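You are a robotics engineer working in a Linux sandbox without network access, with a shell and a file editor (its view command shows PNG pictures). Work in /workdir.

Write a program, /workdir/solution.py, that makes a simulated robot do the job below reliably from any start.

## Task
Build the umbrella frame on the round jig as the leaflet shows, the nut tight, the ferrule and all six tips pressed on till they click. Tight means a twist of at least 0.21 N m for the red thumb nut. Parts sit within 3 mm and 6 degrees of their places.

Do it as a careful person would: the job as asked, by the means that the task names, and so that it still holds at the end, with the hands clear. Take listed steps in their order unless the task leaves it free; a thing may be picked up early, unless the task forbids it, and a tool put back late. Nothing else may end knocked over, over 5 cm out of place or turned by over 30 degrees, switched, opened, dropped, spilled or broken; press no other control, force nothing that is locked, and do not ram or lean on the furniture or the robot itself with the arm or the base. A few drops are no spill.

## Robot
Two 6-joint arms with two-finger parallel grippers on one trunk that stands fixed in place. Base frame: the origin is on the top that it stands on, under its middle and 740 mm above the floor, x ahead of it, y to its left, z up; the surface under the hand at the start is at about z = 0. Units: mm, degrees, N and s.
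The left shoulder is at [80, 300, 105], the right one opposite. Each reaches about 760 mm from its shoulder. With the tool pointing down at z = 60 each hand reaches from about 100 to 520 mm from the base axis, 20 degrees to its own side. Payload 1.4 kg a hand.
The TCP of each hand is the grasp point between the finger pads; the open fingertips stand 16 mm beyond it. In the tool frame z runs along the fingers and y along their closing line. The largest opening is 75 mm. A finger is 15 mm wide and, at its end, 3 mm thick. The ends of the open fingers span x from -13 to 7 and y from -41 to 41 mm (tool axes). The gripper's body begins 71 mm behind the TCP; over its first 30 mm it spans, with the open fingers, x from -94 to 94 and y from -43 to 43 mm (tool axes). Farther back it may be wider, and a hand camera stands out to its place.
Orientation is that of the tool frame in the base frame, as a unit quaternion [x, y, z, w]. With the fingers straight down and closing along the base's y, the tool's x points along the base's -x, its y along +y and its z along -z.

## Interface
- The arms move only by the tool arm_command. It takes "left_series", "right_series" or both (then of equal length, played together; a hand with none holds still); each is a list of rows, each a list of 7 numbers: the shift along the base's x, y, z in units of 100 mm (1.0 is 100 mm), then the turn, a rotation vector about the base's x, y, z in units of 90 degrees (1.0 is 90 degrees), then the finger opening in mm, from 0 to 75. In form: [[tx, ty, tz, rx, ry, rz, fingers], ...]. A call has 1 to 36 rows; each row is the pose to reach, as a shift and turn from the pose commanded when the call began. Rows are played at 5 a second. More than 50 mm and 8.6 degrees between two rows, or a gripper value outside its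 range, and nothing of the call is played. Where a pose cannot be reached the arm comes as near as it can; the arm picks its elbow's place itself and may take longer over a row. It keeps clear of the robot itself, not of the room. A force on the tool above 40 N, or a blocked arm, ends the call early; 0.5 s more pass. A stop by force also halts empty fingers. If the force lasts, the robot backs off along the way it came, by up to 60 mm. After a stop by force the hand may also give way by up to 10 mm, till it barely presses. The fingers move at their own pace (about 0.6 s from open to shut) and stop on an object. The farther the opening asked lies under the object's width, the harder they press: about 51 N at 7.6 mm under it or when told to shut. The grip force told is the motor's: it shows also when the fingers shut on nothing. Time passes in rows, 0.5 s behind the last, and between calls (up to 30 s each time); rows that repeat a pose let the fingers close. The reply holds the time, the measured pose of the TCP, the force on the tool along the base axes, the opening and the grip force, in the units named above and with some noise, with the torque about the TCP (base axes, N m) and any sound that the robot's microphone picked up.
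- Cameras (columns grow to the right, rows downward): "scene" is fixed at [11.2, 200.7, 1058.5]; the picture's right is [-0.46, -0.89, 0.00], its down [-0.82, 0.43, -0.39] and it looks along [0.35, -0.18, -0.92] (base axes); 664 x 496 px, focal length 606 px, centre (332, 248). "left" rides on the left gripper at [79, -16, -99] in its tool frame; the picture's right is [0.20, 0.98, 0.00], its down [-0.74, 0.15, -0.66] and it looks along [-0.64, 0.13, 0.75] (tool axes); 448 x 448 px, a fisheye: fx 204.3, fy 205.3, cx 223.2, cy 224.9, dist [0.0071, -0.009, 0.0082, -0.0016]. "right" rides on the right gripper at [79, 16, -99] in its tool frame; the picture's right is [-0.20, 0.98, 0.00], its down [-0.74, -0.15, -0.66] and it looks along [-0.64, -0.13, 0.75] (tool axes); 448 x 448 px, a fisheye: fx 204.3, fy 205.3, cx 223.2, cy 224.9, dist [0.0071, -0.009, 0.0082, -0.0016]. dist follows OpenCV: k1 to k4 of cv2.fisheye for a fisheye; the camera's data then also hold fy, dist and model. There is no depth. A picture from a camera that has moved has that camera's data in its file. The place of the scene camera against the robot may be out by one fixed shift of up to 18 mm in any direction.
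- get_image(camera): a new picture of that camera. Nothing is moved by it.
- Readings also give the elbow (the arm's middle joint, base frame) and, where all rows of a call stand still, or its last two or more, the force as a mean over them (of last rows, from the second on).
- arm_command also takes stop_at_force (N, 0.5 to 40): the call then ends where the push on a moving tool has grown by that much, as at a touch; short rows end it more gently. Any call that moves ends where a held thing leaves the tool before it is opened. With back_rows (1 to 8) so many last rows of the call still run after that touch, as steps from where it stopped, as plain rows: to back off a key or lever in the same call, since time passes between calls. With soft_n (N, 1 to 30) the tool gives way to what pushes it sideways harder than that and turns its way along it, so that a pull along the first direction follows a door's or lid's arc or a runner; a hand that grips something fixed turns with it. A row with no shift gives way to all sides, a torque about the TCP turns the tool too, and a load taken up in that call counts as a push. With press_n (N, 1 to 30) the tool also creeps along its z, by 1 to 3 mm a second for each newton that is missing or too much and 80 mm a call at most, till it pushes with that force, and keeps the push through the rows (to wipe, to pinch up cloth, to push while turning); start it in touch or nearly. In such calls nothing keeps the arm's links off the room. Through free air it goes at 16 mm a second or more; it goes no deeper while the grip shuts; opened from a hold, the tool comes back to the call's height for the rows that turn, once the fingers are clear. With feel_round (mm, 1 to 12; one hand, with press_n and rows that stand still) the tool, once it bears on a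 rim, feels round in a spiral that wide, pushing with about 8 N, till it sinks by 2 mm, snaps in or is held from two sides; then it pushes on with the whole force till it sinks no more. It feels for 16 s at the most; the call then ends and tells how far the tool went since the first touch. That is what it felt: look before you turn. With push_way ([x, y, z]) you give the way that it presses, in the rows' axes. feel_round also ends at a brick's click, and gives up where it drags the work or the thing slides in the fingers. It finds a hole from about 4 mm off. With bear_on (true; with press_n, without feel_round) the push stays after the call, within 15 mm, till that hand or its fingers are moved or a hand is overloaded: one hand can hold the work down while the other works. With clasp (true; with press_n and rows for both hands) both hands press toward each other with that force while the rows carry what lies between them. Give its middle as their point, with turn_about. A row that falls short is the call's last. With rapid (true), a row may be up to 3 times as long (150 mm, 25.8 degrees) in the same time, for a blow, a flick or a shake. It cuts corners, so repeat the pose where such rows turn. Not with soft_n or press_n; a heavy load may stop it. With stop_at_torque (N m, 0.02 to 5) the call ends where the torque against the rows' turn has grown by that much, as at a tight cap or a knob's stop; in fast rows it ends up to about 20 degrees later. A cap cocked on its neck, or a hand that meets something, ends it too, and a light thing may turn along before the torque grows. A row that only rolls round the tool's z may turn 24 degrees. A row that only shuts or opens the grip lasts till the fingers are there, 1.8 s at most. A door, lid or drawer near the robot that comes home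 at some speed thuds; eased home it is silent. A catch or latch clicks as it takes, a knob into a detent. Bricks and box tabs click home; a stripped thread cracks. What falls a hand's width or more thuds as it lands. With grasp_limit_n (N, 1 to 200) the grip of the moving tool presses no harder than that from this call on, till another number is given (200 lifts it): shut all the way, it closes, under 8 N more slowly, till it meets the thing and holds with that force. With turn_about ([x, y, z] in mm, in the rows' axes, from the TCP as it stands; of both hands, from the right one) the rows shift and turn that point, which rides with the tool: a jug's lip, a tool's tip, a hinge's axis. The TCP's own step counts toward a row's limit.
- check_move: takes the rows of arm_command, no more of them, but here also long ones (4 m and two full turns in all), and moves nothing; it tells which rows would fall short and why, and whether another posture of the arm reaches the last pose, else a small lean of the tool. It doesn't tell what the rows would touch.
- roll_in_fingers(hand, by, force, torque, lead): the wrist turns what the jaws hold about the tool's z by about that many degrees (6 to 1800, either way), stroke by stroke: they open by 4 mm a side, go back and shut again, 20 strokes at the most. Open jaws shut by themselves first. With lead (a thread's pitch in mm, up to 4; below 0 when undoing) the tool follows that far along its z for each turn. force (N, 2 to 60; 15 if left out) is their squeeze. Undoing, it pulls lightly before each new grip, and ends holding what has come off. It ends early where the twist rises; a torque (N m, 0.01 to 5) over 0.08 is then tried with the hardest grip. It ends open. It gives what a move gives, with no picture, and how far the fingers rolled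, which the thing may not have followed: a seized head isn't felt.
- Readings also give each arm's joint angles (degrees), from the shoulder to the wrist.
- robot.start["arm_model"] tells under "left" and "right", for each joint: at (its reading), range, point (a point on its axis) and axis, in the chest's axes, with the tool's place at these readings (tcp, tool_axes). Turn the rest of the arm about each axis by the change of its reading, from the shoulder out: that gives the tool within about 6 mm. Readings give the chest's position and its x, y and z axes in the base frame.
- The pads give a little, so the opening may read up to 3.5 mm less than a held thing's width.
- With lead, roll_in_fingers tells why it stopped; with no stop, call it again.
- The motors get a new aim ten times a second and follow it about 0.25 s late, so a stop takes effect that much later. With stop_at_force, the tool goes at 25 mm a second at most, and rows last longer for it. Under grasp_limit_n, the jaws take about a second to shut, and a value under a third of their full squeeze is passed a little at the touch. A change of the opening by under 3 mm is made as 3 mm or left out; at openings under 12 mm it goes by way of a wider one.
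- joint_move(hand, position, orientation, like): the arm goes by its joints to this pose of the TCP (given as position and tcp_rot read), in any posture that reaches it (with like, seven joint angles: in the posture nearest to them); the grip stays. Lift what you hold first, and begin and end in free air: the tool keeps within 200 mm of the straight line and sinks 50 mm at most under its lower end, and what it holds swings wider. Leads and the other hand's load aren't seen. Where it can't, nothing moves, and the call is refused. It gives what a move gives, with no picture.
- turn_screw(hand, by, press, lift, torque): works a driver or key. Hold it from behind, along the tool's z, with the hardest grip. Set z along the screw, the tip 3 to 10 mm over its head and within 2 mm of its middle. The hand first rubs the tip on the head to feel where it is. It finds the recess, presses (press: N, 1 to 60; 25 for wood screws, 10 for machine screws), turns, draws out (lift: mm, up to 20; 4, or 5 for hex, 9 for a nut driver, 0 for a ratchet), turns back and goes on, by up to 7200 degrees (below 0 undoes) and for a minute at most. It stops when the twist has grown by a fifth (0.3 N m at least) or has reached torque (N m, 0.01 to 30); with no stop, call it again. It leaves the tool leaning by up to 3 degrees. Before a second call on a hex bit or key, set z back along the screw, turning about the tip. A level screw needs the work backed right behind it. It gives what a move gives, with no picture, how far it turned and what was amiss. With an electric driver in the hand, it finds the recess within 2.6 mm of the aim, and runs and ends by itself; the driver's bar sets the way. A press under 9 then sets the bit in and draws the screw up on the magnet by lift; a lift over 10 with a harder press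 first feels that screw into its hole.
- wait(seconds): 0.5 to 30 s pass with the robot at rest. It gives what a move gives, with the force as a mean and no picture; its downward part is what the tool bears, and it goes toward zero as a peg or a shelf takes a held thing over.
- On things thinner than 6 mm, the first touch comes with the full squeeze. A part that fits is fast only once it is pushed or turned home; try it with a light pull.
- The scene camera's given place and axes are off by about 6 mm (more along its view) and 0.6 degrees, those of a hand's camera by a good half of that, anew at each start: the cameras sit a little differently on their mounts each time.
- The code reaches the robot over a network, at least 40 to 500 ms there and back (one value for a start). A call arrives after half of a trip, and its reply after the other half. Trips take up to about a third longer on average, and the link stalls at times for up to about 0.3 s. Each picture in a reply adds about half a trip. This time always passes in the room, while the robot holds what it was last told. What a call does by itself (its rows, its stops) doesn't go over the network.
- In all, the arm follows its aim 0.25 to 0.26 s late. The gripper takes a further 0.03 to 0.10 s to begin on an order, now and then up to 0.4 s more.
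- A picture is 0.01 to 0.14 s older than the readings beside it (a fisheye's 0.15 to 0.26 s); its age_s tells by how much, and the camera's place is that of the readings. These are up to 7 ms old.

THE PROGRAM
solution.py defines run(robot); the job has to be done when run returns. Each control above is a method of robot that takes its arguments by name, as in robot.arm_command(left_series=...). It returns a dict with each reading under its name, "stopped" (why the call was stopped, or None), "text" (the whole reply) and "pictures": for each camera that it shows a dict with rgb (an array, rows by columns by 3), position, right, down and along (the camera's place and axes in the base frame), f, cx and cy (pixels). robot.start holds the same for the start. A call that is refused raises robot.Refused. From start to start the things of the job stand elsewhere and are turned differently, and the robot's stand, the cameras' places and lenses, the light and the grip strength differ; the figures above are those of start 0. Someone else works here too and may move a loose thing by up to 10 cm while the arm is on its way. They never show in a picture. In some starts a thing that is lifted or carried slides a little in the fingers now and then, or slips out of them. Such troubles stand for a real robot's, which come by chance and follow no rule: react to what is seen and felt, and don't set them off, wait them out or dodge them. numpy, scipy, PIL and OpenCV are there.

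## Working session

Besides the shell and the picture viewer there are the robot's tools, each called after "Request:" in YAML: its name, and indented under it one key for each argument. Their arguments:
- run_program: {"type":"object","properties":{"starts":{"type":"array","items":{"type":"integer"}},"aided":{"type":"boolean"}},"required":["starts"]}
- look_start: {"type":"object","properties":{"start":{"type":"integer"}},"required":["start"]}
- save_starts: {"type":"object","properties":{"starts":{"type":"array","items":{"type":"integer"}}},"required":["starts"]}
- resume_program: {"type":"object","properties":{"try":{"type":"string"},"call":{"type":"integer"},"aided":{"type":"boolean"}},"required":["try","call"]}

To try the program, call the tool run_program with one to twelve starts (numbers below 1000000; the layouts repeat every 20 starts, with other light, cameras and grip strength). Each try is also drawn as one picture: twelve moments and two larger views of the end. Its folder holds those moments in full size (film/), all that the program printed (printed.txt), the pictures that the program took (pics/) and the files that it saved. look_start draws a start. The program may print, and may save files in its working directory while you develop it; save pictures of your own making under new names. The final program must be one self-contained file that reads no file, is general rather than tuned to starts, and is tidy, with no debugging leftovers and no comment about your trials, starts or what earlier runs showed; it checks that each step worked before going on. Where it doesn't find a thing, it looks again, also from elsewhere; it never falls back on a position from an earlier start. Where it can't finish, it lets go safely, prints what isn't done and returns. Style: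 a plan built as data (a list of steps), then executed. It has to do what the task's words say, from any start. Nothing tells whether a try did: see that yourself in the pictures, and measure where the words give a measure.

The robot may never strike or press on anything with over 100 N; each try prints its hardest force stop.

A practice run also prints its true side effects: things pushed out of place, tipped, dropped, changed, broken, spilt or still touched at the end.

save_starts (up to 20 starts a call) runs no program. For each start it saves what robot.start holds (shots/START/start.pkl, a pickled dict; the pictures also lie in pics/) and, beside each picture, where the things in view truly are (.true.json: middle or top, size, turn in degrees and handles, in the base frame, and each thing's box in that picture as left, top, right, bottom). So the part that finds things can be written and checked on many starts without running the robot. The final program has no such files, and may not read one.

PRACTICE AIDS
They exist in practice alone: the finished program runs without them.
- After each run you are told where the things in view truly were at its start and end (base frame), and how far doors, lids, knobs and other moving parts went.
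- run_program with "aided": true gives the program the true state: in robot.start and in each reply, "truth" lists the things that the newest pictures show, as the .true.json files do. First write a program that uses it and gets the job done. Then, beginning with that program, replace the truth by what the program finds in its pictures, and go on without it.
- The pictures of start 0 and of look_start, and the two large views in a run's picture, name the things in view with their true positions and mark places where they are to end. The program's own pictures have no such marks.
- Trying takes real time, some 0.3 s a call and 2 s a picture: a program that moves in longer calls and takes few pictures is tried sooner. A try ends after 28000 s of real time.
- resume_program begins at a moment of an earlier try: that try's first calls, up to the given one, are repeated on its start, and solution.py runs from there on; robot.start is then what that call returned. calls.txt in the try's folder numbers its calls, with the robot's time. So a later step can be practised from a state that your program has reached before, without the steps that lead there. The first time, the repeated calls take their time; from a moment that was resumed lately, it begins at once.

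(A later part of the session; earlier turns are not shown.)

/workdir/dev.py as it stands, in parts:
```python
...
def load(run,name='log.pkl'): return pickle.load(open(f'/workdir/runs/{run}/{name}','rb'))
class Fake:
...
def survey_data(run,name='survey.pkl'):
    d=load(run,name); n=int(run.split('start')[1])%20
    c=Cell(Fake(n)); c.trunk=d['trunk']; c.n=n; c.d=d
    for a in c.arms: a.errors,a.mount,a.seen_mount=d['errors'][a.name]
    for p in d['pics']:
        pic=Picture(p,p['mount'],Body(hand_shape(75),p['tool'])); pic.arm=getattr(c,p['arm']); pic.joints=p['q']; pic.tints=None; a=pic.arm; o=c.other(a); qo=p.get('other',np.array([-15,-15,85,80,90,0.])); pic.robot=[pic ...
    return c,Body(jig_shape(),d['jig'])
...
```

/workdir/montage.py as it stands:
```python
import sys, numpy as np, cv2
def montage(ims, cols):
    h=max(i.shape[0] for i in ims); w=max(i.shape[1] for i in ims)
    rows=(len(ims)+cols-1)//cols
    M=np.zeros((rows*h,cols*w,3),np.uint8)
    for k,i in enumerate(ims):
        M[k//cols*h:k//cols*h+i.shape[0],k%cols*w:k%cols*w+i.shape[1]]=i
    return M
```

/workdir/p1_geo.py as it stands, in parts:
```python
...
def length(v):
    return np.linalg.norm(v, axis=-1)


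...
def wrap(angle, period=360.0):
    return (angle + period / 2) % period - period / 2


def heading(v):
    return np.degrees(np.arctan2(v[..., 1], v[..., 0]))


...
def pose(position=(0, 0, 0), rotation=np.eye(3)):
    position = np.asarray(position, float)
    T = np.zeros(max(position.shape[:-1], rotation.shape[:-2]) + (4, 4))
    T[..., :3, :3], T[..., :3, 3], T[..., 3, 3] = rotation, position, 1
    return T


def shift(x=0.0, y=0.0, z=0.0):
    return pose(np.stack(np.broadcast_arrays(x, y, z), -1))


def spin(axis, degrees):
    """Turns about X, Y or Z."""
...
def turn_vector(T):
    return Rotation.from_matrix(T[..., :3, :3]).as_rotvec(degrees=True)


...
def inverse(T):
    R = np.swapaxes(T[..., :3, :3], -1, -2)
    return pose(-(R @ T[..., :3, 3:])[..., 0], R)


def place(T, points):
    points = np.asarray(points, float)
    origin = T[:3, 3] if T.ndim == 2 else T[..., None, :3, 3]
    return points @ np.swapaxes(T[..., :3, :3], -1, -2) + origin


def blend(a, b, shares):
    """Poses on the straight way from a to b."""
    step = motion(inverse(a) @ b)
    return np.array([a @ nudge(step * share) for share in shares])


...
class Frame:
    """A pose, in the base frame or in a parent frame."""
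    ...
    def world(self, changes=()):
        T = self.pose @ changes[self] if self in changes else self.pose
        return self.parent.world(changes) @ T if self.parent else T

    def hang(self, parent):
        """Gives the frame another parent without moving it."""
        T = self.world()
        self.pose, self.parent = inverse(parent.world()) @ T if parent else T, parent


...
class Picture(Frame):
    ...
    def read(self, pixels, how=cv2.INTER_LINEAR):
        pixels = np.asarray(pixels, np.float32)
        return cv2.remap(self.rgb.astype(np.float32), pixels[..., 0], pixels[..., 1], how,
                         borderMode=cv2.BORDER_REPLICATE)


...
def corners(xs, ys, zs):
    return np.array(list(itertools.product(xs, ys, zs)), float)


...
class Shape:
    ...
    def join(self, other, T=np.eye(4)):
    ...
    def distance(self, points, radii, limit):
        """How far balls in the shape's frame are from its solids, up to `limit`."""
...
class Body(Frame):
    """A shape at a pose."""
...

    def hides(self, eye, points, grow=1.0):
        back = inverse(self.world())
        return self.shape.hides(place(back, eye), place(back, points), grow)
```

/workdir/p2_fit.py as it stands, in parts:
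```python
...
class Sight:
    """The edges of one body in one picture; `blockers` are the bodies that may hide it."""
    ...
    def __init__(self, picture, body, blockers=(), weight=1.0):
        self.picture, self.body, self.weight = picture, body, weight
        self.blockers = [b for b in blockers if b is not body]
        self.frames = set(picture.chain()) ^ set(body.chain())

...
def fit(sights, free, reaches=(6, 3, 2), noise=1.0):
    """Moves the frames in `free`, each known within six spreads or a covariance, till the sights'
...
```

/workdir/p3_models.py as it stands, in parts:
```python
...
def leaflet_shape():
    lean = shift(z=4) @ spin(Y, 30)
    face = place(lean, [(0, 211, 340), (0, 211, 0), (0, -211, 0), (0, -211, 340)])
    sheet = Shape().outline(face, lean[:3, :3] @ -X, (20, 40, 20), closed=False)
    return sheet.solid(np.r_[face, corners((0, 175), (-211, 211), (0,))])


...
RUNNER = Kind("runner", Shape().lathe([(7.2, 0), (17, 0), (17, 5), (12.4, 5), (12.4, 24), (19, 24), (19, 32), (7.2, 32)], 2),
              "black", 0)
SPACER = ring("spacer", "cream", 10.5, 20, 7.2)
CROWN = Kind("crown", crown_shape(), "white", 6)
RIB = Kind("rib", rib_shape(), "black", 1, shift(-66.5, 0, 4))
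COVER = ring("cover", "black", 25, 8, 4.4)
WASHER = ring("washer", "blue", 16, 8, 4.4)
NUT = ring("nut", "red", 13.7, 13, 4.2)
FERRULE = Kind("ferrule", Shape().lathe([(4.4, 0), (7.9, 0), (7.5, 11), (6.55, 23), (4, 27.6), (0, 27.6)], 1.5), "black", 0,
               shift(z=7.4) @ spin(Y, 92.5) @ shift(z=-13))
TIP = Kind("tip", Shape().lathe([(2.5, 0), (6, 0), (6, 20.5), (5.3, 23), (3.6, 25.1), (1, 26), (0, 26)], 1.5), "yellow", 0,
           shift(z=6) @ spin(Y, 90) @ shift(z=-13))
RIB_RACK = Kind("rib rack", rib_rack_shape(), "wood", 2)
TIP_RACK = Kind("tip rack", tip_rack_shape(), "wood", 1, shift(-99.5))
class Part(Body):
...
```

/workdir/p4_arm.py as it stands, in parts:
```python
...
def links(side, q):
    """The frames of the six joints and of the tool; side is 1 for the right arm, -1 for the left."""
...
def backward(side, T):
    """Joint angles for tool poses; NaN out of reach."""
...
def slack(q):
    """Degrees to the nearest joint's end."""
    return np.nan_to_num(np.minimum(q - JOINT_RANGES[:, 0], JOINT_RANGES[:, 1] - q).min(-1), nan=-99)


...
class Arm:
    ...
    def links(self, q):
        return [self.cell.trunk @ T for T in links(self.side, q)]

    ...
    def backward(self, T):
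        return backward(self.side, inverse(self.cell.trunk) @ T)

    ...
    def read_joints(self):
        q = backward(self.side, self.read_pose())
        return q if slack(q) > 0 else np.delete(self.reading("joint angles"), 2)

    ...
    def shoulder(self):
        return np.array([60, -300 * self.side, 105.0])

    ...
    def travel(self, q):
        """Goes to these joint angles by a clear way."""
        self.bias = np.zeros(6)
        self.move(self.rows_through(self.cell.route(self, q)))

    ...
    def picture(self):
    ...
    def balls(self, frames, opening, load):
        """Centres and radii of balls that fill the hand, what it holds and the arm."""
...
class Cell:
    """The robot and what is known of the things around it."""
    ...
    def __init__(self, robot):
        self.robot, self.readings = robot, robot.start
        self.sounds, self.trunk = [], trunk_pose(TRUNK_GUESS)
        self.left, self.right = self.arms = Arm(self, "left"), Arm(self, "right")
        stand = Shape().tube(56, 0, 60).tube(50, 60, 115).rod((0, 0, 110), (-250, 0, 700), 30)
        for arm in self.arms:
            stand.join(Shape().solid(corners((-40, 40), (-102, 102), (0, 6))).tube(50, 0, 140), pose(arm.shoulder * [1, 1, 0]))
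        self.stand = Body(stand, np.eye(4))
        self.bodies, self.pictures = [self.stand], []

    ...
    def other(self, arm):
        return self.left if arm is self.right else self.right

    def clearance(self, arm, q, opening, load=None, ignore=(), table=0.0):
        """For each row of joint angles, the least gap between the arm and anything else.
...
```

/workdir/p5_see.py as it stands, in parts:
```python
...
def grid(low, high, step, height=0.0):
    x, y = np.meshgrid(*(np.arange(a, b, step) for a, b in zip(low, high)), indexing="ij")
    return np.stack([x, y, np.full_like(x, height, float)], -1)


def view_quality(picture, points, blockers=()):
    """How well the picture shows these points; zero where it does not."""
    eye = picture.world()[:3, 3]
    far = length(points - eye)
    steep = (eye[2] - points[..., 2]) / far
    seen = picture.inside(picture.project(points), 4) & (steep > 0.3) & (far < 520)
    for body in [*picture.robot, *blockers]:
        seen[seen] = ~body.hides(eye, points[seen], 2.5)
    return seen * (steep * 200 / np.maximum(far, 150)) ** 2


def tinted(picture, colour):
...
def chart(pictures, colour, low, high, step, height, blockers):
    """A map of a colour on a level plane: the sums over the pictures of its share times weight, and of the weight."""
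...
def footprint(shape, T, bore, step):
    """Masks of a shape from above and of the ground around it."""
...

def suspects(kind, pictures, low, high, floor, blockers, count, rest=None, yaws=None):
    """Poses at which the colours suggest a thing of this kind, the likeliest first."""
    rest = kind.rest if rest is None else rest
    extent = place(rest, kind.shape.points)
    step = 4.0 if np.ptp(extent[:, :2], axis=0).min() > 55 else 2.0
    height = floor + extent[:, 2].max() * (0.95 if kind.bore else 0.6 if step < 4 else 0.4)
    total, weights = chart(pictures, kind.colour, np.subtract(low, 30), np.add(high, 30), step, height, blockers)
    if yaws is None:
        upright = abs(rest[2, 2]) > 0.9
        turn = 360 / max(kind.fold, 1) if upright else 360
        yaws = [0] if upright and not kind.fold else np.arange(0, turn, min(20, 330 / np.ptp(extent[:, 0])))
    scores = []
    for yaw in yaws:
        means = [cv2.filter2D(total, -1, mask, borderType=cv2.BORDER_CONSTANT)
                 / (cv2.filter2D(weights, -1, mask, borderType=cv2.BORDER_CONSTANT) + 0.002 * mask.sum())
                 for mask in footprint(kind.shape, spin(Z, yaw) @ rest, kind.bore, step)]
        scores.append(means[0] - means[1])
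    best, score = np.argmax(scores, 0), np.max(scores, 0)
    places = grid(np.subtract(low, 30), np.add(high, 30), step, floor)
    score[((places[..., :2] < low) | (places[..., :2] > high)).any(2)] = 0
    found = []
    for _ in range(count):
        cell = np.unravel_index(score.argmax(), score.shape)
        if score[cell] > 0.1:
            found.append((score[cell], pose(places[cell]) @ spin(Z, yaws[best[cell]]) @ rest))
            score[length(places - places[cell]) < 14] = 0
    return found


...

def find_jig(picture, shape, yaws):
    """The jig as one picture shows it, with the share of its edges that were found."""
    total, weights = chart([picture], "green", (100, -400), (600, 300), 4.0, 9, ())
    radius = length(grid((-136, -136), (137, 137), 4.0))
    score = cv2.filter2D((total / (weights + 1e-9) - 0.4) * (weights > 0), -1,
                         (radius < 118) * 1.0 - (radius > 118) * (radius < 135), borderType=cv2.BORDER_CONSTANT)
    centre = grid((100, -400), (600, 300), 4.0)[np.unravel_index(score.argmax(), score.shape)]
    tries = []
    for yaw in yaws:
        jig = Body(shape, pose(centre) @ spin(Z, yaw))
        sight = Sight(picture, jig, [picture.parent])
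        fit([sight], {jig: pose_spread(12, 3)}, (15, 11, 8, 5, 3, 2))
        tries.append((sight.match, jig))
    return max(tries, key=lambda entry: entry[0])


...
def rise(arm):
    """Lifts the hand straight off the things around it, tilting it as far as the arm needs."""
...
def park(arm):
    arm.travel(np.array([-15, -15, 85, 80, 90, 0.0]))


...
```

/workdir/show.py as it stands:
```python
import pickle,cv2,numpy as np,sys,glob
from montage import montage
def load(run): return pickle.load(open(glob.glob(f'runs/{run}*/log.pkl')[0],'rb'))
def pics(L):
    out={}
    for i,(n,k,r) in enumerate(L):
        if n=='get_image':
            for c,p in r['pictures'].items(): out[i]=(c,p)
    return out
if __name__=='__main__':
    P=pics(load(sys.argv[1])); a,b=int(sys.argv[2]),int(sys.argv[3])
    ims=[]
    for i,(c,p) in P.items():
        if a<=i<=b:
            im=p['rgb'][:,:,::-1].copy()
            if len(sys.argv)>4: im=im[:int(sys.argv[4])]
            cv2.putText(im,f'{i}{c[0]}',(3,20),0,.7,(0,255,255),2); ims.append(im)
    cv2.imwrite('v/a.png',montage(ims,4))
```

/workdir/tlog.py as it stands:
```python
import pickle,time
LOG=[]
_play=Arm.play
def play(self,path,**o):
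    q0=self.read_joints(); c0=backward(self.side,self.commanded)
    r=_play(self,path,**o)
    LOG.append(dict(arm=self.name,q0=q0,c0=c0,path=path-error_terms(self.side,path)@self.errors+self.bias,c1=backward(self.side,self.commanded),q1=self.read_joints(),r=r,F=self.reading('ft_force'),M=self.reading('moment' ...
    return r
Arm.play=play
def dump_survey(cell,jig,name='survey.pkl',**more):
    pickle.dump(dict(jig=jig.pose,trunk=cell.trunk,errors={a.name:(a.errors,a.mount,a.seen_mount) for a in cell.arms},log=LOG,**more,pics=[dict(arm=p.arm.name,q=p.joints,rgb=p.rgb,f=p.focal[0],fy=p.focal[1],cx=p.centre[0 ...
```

```bash
cd /workdir; export OMP_NUM_THREADS=1; python3 - <<'E'
s=open('p5_see.py').read()
a=s.index('def suspects'); b=s.index('def find_jig')
s=s[:a]+'''def suspects(kind, rest, pictures, low, high, floor, blockers, yaws=None):
    """Poses at which the colours suggest a thing of this kind, each with its score, the likeliest first."""
    extent = place(rest, kind.shape.points)
    size = np.ptp(extent, axis=0)
    step = 4.0 if size[:2].min() > 55 else 2.0
    height = floor + size[2] * (0.95 if kind.bore else 0.6 if step < 4 else 0.4)
    area = np.subtract(low, size[0] / 2 + 10), np.add(high, size[0] / 2 + 10)
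    total, weights = chart(pictures, kind.colour, *area, step, height, blockers)
    upright = abs(rest[2, 2]) > 0.9
    if upright and not kind.fold:
        yaws = [0]
    else:
        yaws = np.arange(*(yaws or (0, 360 / kind.fold if upright else 360)), min(20, 600 / size[0]))
    scores = []
    for yaw in yaws:
        means = [cv2.filter2D(total, -1, mask, borderType=cv2.BORDER_CONSTANT)
                 / (cv2.filter2D(weights, -1, mask, borderType=cv2.BORDER_CONSTANT) + 0.004 * mask.sum())
                 for mask in footprint(kind.shape, spin(Z, yaw) @ rest, kind.bore, step)]
        scores.append(means[0] - means[1])
    best, score, places = np.argmax(scores, 0), np.max(scores, 0), grid(*area, step, floor)
    likely = (score > 0.15) & ((places[..., :2] >= low) & (places[..., :2] <= high)).all(2)
    best, score, places = best[likely], score[likely], places[likely]
    for body in blockers:
        probes = place(inverse(body.world()), places + 3 * Z)
        score[body.shape.distance(probes, np.zeros(len(probes)), 10) < 1.5] = 0
    while score.any():
        i = score.argmax()
        yield score[i], pose(places[i]) @ spin(Z, yaws[best[i]]) @ rest
        along = abs((places - places[i]) @ spin(Z, yaws[best[i]])[:3, :2])
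        score[(along < size[:2] * 0.7 + 4).all(1)] = 0


def fit_on_top(part, picture, blockers, mm=4.0, degrees=8.0, reaches=(6, 4, 2, 2)):
    """Fits a thing that rests on a level top to one picture. Returns how well it matches."""
    stance = Frame(pose(part.middle()))
    part.hang(stance)
    sight = Sight(picture, part, [*picture.robot, *blockers])
    fit([sight], {stance: (mm, mm, 0.7, 0.3, 0.3, degrees)}, reaches)
    part.hang(None)
    return sight.match


def best_views(pictures, point, blockers, count):
    quality = np.array([view_quality(picture, point[None], blockers)[0] for picture in pictures])
    return [pictures[i] for i in np.argsort(-quality)[:count] if quality[i] > 0.3 * quality.max()]


def confirm(kind, T, pictures, blockers):
    """The part near pose T that suits the best views, and how well it does."""
    tries = [(0, Part(kind, T))]
    middle = tries[0][1].middle()
    views = best_views(pictures, middle, blockers, 3)
    for turn in (0, 180)[:2 if kind in (RIB, TIP, FERRULE) else 1] if views else ():
        parts = [Part(kind, pose(middle) @ spin(Z, turn) @ pose(-middle) @ T) for _ in views]
        matches = [fit_on_top(part, view, blockers) for part, view in zip(parts, views)]
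        tries.append((np.mean(sorted(matches)[-2:]), parts[int(np.argmax(matches * 0.9 ** np.arange(len(views))))]))
    return max(tries, key=lambda entry: entry[0])


def candidates(kind, pictures, blockers, low=(20, -500), high=(680, 520), floor=0.0, yaws=None, count=4):
    """Parts of that kind in the pictures, each with its match, the likeliest first."""
    found = [(score, *confirm(kind, T, pictures, blockers)) for score, T in
             itertools.islice(suspects(kind, kind.rest, pictures, low, high, floor, blockers, yaws), count)]
    return [entry[1:] for entry in sorted(found, key=lambda entry: -entry[0] * entry[1] ** 2)]


def find_leaflet(jig, pictures):
    tries, shape = [], leaflet_shape()
    for x, y in itertools.product((155, 175, 195), range(-140, 141, 35)):
        leaflet = Body(shape, shift(*jig.pose[:2, 3] + [x, y]))
        sights = [Sight(picture, leaflet, [picture.parent, jig]) for picture in pictures]
        fit(sights, {leaflet: (10, 25, 0.01, 0.01, 0.01, 2)}, (12, 7, 4))
        tries.append((np.mean([sight.match for sight in sights]), leaflet))
    return max(tries, key=lambda entry: entry[0])


'''+s[b:]
open('p5_see.py','w').write(s)
s=open('p1_geo.py').read()
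s=s.replace('''    def hides(self, eye, points, grow=1.0):''','''    def middle(self):
        return place(self.world(), np.mean(self.shape.bounds, 0))

    @property
    def radius(self):
        return length(np.subtract(*self.shape.bounds)) / 2

    def hides(self, eye, points, grow=1.0):''')
open('p1_geo.py','w').write(s)
s=open('p2_fit.py').read()
s=s.replace('''        self.blockers = [b for b in blockers if b is not body]
''','''        eye = picture.world()[:3, 3]
        line = body.middle() - eye
        self.blockers = []
        for blocker in blockers:
            off = blocker.middle() - eye
            share = np.clip(off @ line / (line @ line), 0, 1)
            if blocker is not body and length(off - share * line) < blocker.radius + body.radius + 5:
                self.blockers.append(blocker)
''')
open('p2_fit.py','w').write(s)
s=open('p4_arm.py').read()
s=s.replace("corners((-40, 40), (-102, 102), (0, 6))","corners((-55, 55), (-115, 115), (0, 7))")
open('p4_arm.py','w').write(s)
E
cat > d1.py <<'E'
from dev import *
from p5_see import *
import sys
for run in sys.argv[1:]:
    c,jig=survey_data(run); t=time.time(); P=c.pictures[:22]
    m,leaf=find_leaflet(jig,P[0:6:2]+P[11:17:2]); print(run,'leaf %.2f'%m,leaf.pose[:2,3]-jig.pose[:2,3],'%.1f'%heading(leaf.pose[:,0])); B=[jig,leaf,c.stand]; line=''
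    for kind,yaws in ((RIB_RACK,(-90,90)),(TIP_RACK,(-180,0))):
        out=candidates(kind,P,B,yaws=yaws,count=2); rack=out[0][1]; B.append(rack); line+='%s %.2f '%(kind.name,out[0][0])
        k,fl,dy=(RIB,16,-90) if kind is RIB_RACK else (TIP,10,90); box=place(rack.pose,corners(*zip(*rack.shape.bounds))); y=heading(rack.pose[:,0])+dy
        out=candidates(k,P,B,box.min(0)[:2],box.max(0)[:2],fl,(y-4,y+9),7); 
        line+='[%s] '%' '.join('%.2f%s'%(m,'' if abs(wrap(heading(p.pose[:,0 if k is RIB else 2])-y))<10 else '!') for m,p in out); B+=[p for m,p in out[:6]]
    print('  ',line); line=''
    for kind in (WASHER,NUT,CROWN,SPACER,COVER,RUNNER,FERRULE):
        out=candidates(kind,P,B)
        line+='%s %s(%.0f %.0f) '%(kind.name,'/'.join('%.2f'%o[0] for o in out[:2]),*out[0][1].pose[:2,3]); B.append(out[0][1])
    print('  ',line,'%.1fs'%(time.time()-t))
E
python3 d1.py 010_start0 010_start2 010_start11 & python3 d1.py 010_start1 010_start3 010_start9 > /tmp/o; wait; cat /tmp/o
```

```text
010_start0 leaf 0.98 [178.43 115.85] 0.6
   rib rack 0.77 [0.97 0.95 0.92 0.86 0.84 0.87 0.24!] tip rack 0.81 [0.90! 0.88! 0.85! 0.82! 0.82! 0.81] 
   washer 0.94(478 -115) nut 0.95(329 83) crown 0.94/0.21(285 211) spacer 0.91(136 198) cover 0.95/0.42(181 13) runner 0.42/0.36(575 441) ferrule 0.99/0.55(283 -284)  13.3s
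010_start2 leaf 0.99 [179.8   51.85] 1.0
   rib rack 0.80 [0.96 0.95 0.92 0.96 0.93 0.94 0.34] tip rack 0.90 [0.91! 0.89 0.88! 0.85 0.82 0.83] 
   washer 0.97(114 17) nut 0.99(99 -56) crown 0.87/0.23(153 163) spacer 0.88(178 17) cover 0.96/0.64(291 125) runner 0.95/0.42(451 -143) ferrule 0.94/0.69(485 29)  12.8s
010_start11 leaf 0.91 [167.47 -33.08] -0.0
   rib rack 0.87 [0.98 0.97 0.98 0.95 0.92 0.90] tip rack 0.89 [0.97! 0.92! 0.91! 0.91! 0.88 0.87!] 
   washer 0.98(293 190) nut 0.97(329 32) crown 0.98/0.26(463 89) spacer 0.89(387 35) cover 0.99/0.45(131 -138) runner 0.92/0.27(461 -30) ferrule 1.00/0.54(173 -359)  13.7s
010_start1 leaf 0.94 [158.52 -30.68] 2.9
   rib rack 0.88 [0.98 0.99 0.99 0.97 0.97 0.94] tip rack 0.83 [0.88! 0.86 0.83 0.83 0.83 0.78] 
   washer 0.97(334 354) nut 0.99(285 278) crown 0.93/0.21(240 182) spacer 0.96(197 -39) cover 0.94/0.49(232 359) runner 0.96/0.41(139 191) ferrule 1.00/0.69(469 -55)  13.4s
010_start3 leaf 0.86 [175.8  -81.48] 4.5
   rib rack 0.84 [1.00 0.98 0.98 0.98 0.96 1.00 0.20] tip rack 0.88 [0.97 0.97 0.95! 0.93! 0.91! 0.82] 
   washer 1.00(479 17) nut 1.00(209 -185) crown 0.91/0.23(128 84) spacer 0.98(275 182) cover 1.00/0.52(216 177) runner 0.98/0.34(203 -20) ferrule 0.96/0.64(550 -470)  12.2s
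010_start9 leaf 0.96 [165.29 -80.05] 0.9
   rib rack 0.91 [0.99 1.00 0.98 0.96 0.98 0.96 0.27] tip rack 0.87 [1.00! 0.92 0.92! 0.90 0.90 0.83] 
   washer 1.00(230 170) nut 1.00(372 61) crown 0.96/0.30(159 39) spacer 0.94(285 245) cover 1.00/0.63(353 234) runner 0.99/0.36(182 -175) ferrule 0.96/0.61(273 -207)  13.0s
```

```bash
cd /workdir; export OMP_NUM_THREADS=1; python3 - <<'E'
from dev import *
c,jig=survey_data('013_start9')
for l in c.d['log']:
    if l['r']:
        print(l['r'][:70]); 
        for n,q in (('q1',l['q1']),('end',l['path'][-1])):
            F=links(1,q); print('  ',n,q.round(),'tcp',F[6][:3,3].round(),'cam',place(F[6],[79,16,-99]).round(),'wrist',F[4][:3,3].round(),'elbow',F[2][:3,3].round(),c.clearance(c.right,q[None],75))
E
cat > t5.py <<'E'
def run(robot):
    cell=Cell(robot); rng=np.random.default_rng(1); out=[]
    for arm in cell.arms: rise(arm); park(arm)
    r=robot.check_move(right_series=[[-2,0,-1,0,0,0,75],[-2.5,1,-1,0,0,0,75],[-1,4,0,0,0,0,75]])
    print({k:v for k,v in r.items() if k!='pictures'})
E
ALARM=900 ./build.sh p1_geo.py p2_fit.py p3_models.py p4_arm.py p5_see.py tlog.py t5.py
```

```text
row 11 (row 11: the arm would meet the robot's body; short by 9.0 mm a
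   q1 [ 44. -40. 148.  41.  97.  14.] tcp [ 203. -174.   63.] cam [  91. -219.  105.] wrist [ 160. -202.  228.] elbow [ -47. -405.  307.] [12.24]
   end [ 42. -40. 149.  37.  93.   5.] tcp [ 213. -171.   62.] cam [ 105. -229.  100.] wrist [ 167. -204.  225.] elbow [ -51. -400.  308.] [9.08]
row 1 (row 1: the arm would meet the robot's body; short by 14.0 mm an
   q1 [ 45. -41. 146.  41.  98.  11.] tcp [ 209. -171.   75.] cam [  97. -220.  112.] wrist [ 159. -200.  237.] elbow [ -47. -408.  305.] [13.06]
   end [ 56. -20. 134.  62.  69. -69.] tcp [ 142. -139.   65.] cam [ 197. -234.  129.] wrist [ 162. -148.  236.] elbow [  20. -359.  353.] [20.]
row 1 (row 1: the arm would meet the robot's body; short by 16.0 mm an
   q1 [ 45. -41. 146.  41.  99.  12.] tcp [ 209. -171.   75.] cam [  97. -220.  112.] wrist [ 159. -199.  237.] elbow [ -47. -408.  305.] [13.11]
   end [22. 17. 98. 69. 91. -8.] tcp [ 326. -204.   72.] cam [ 256. -226.  176.] wrist [ 374. -176.  234.] elbow [ 149. -265.  358.] [20.]
row 9 (row 9: the arm would meet the robot's body; short by 5.0 mm and
   q1 [-27. -30. 144.  43.  95.  12.] tcp [ 227. -391.   51.] cam [ 151. -307.  110.] wrist [ 207. -374.  221.] elbow [ -41. -249.  333.] [15.97]
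   end [-28. -31. 146.  39.  90.  -2.] tcp [ 234. -396.   48.] cam [ 139. -330.  102.] wrist [ 205. -378.  216.] elbow [ -41. -245.  332.] [9.18]
```

Request:
run_program:
  starts: [9]

```text
start 9: the program ran to its end; ended at 7 s after 5 calls; force stops 0; side effects: none; picture: runs/014_start9/film.png
truly, at the start (base frame, mm): umbrella shaft middle [450.0, 328.0, 81.0], turned -90.0 degrees; black runner middle [168.0, -178.0, 16.0], turned 56.0 degrees; cream spacer middle [281.0, 242.0, 10.0], turned 117.0 degrees; white crown middle [151.0, 38.0, 8.0], turned 75.0 degrees; black rib middle [159.0, -440.0, 20.0], turned 106.0 degrees; black rib middle [196.0, -432.0, 20.0], turned 106.0 degrees; black rib middle [233.0, -425.0, 20.0], turned 106.0 degrees; black rib middle [268.0, -409.0, 20.0], turned 106.0 degrees; black rib middle [306.0, -402.0, 20.0], turned 106.0 degrees; black rib middle [343.0, -394.0, 20.0], turned 106.0 degrees; black cover middle [349.0, 229.0, 4.0], turned -129.0 degrees; blue washer middle [226.0, 167.0, 4.0], turned -110.0 degrees; yellow tip middle [451.0, 283.0, 16.0], turned -90.0 degrees; yellow tip middle [451.0, 250.0, 16.0], turned -90.0 degrees; yellow tip middle [451.0, 217.0, 16.0], turned -90.0 degrees; yellow tip middle [451.0, 184.0, 16.0], turned -90.0 degrees
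truly, at the end (base frame, mm): umbrella shaft middle [450.0, 328.0, 81.0], turned -90.0 degrees; black runner middle [168.0, -178.0, 16.0], turned 56.0 degrees; cream spacer middle [281.0, 242.0, 10.0], turned 117.0 degrees; white crown middle [151.0, 38.0, 8.0], turned 75.0 degrees; black rib middle [159.0, -440.0, 20.0], turned 106.0 degrees; black rib middle [196.0, -432.0, 20.0], turned 106.0 degrees; black rib middle [233.0, -425.0, 20.0], turned 106.0 degrees; black rib middle [268.0, -409.0, 20.0], turned 106.0 degrees; black rib middle [306.0, -402.0, 20.0], turned 106.0 degrees; black rib middle [343.0, -394.0, 20.0], turned 106.0 degrees; black cover middle [349.0, 229.0, 4.0], turned -129.0 degrees; blue washer middle [226.0, 167.0, 4.0], turned -110.0 degrees; yellow tip middle [451.0, 283.0, 16.0], turned -90.0 degrees; yellow tip middle [451.0, 250.0, 16.0], turned -90.0 degrees; yellow tip middle [451.0, 217.0, 16.0], turned -90.0 degrees; yellow tip middle [451.0, 184.0, 16.0], turned -90.0 degrees
{'stopped': None, 'text': 'right hand would fall short: row 1, 2, 3 (row 1: joint 4 at its end (1 is at the shoulder); short by 46.0 mm and 0.0 degrees; no clear posture reaches the last pose from here; it does with the tool turned by [23.0, 16.0, 11.0] degrees about the base axes)', 'right hand would fall short': 'row 1, 2, 3 (row 1: joint 4 at its end (1 is at the shoulder); short by 46.0 mm and 0.0 degrees; no clear posture reaches the last pose from here; it does with the tool turned by [23.0, 16.0, 11.0] degrees about the base axes)'}
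```

```bash
cd /workdir; cat > t5.py <<'E'
def run(robot):
    cell=Cell(robot); rng=np.random.default_rng(1); out=[]
    for arm in cell.arms: rise(arm); park(arm)
    def probe(arm,tag,n,lo,hi):
        k=0
        for _ in range(20000):
            P=rng.uniform(lo,hi); T=pose(P)@spin(Z,heading(P-arm.shoulder)+rng.uniform(-110,110))@spin(Y,180-rng.uniform(-35,60))
            path=blend(arm.commanded,T,np.linspace(0,1,25)); q=backward(arm.side,path)
            if slack(q).min()<3: continue
            if tag!='other':
                cam=place(path,[[79,16*arm.side,-99]])[:,0]; 
                if min(length((cam-arm.shoulder)[:,:2]).min(),length(cam[:,:2]).min(),length((P-arm.shoulder)[:2]),length(P[:2]))>150: continue
            row=[*((T-arm.commanded)[:3,3]/100),*(turn_vector(T@inverse(arm.commanded))/90),75]
            r=robot.check_move(**{arm.name+'_series':[row]}); o=cell.other(arm)
            out.append((tag,arm.side,q,r['text'],o.read_joints())); k+=1
            if k>=n: break
    probe(cell.right,'self',150,(60,-480,15),(300,-120,160))
    probe(cell.right,'post',80,(30,-150,15),(200,100,160))
    P=np.array([340,-60,190.]); cell.right.travel(cell.right.backward(pose(P)@spin(Z,40)@spin(Y,180-30)))
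    probe(cell.left,'other',170,(200,-40,120),(450,200,260))
    pickle.dump(out,open('log.pkl','wb'))
E
ALARM=900 ./build.sh p1_geo.py p2_fit.py p3_models.py p4_arm.py p5_see.py tlog.py t5.py
```

```text
(no output)
```

Request:
run_program:
  starts: [9]

```text
start 9: the program ran to its end; ended at 77 s after 405 calls; force stops 0; side effects: none; picture: runs/015_start9/film.png
truly, at the start (base frame, mm): umbrella shaft middle [450.0, 328.0, 81.0], turned -90.0 degrees; black runner middle [168.0, -178.0, 16.0], turned 56.0 degrees; cream spacer middle [281.0, 242.0, 10.0], turned 117.0 degrees; white crown middle [151.0, 38.0, 8.0], turned 75.0 degrees; black rib middle [159.0, -440.0, 20.0], turned 106.0 degrees; black rib middle [196.0, -432.0, 20.0], turned 106.0 degrees; black rib middle [233.0, -425.0, 20.0], turned 106.0 degrees; black rib middle [268.0, -409.0, 20.0], turned 106.0 degrees; black rib middle [306.0, -402.0, 20.0], turned 106.0 degrees; black rib middle [343.0, -394.0, 20.0], turned 106.0 degrees; black cover middle [349.0, 229.0, 4.0], turned -129.0 degrees; blue washer middle [226.0, 167.0, 4.0], turned -110.0 degrees; yellow tip middle [451.0, 283.0, 16.0], turned -90.0 degrees; yellow tip middle [451.0, 250.0, 16.0], turned -90.0 degrees; yellow tip middle [451.0, 217.0, 16.0], turned -90.0 degrees; yellow tip middle [451.0, 184.0, 16.0], turned -90.0 degrees
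truly, at the end (base frame, mm): umbrella shaft middle [450.0, 328.0, 81.0], turned -90.0 degrees; black runner middle [168.0, -178.0, 16.0], turned 56.0 degrees; cream spacer middle [281.0, 242.0, 10.0], turned 117.0 degrees; white crown middle [151.0, 38.0, 8.0], turned 75.0 degrees; black rib middle [159.0, -440.0, 20.0], turned 106.0 degrees; black rib middle [196.0, -432.0, 20.0], turned 106.0 degrees; black rib middle [233.0, -425.0, 20.0], turned 106.0 degrees; black rib middle [268.0, -409.0, 20.0], turned 106.0 degrees; black rib middle [306.0, -402.0, 20.0], turned 106.0 degrees; black rib middle [343.0, -394.0, 20.0], turned 106.0 degrees; black cover middle [349.0, 229.0, 4.0], turned -129.0 degrees; blue washer middle [226.0, 167.0, 4.0], turned -110.0 degrees; yellow tip middle [451.0, 283.0, 16.0], turned -90.0 degrees; yellow tip middle [451.0, 250.0, 16.0], turned -90.0 degrees; yellow tip middle [451.0, 217.0, 16.0], turned -90.0 degrees; yellow tip middle [451.0, 184.0, 16.0], turned -90.0 degrees
```

```bash
cd /workdir; export OMP_NUM_THREADS=1; cat > s1.py <<'E'
from dev import *
import re,collections
O=load('015_start9'); c=Cell(Fake(9)); c.trunk=np.eye(4)
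print(collections.Counter((o[0],re.sub(r'[-\d.]+','#',o[3])[:95]) for o in O).most_common(12))
rows=[]
for tag,side,q,text,qo in O:
    a=c.right if side>0 else c.left; o=c.other(a); C,R,n=a.balls(a.links(q),75,None); Co,Ro,_=o.balls(o.links(qo[None]),75,None)
    hand=C[:,:n]; r=R[:n]
    def cyl(P,r,xy,top): d=length(P[...,:2]-xy); return (np.hypot(d,np.maximum(P[...,2]-top,0))-r).min()
    sh=cyl(hand,r,a.shoulder[:2],120); post=cyl(C[:,:-5],R[:-5],[0,0],115)
    up=(length(hand[:,:,None]-C[:,None,-5:-1])-r[:,None]-46).min()
    oth=(length(C[:,:,None]-Co[0])-R[:,None]-Ro).min()
    rows.append((sh,post,up,oth,'meet' in text and 'body' in text,'meet' in text and 'body' not in text))
rows=np.array(rows); bad=rows[:,4]>0
for k,n in enumerate(('shoulder','post','upper')):
    others=[j for j in range(3) if j!=k]; lim=np.array([75,90,30])
    sel=(rows[:,others]>lim[others]).all(1)
    print(n,'fail',np.sort(rows[bad&sel,k])[-12:].round(),'ok',np.sort(rows[~bad&sel&(rows[:,5]==0),k])[:12].round())
print('other fail',np.sort(rows[rows[:,5]>0,3])[-14:].round(),'ok',np.sort(rows[(rows[:,5]==0)&~bad,3])[:14].round())
print(rows[bad&(rows[:,0]>60)&(rows[:,1]>70)][:,:4].round())
E
python3 s1.py
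```

```text
[(('other', 'every row is in reach'), 137), (('self', 'every row is in reach'), 120), (('post', 'every row is in reach'), 52), (('other', 'left hand would fall short: row # (row #: the arm would meet the other arm; short by # mm and #'), 33), (('self', "right hand would fall short: row # (row #: the arm would meet the robot's body; short by # mm a"), 30), (('post', "right hand would fall short: row # (row #: the arm would meet the robot's body; short by # mm a"), 28)]
shoulder fail [85.] ok [69. 71. 74. 74. 75. 77. 80. 80. 80. 84. 88. 89.]
post fail [ 20.  21.  22.  25.  32.  32.  34.  35.  39.  41.  43. 291.] ok [18. 24. 27. 33. 33. 36. 39. 45. 46. 47. 47. 49.]
upper fail [30. 53.] ok [ 0. 13. 17. 31. 36. 38. 39. 39. 40. 40. 40. 40.]
other fail [-17. -17. -16. -15. -15. -12. -11.  -6.  -5.  -5.  -1.   5.  18.  19.] ok [-25. -22. -21. -20. -20. -20. -19. -19. -17. -17. -17. -15. -14. -14.]
[[ 74.  72.  12. 283.]
 [ 84. 285.  30. 388.]
 [ 85. 291.  53. 390.]
 [ 71.  88.  33. 311.]]
```

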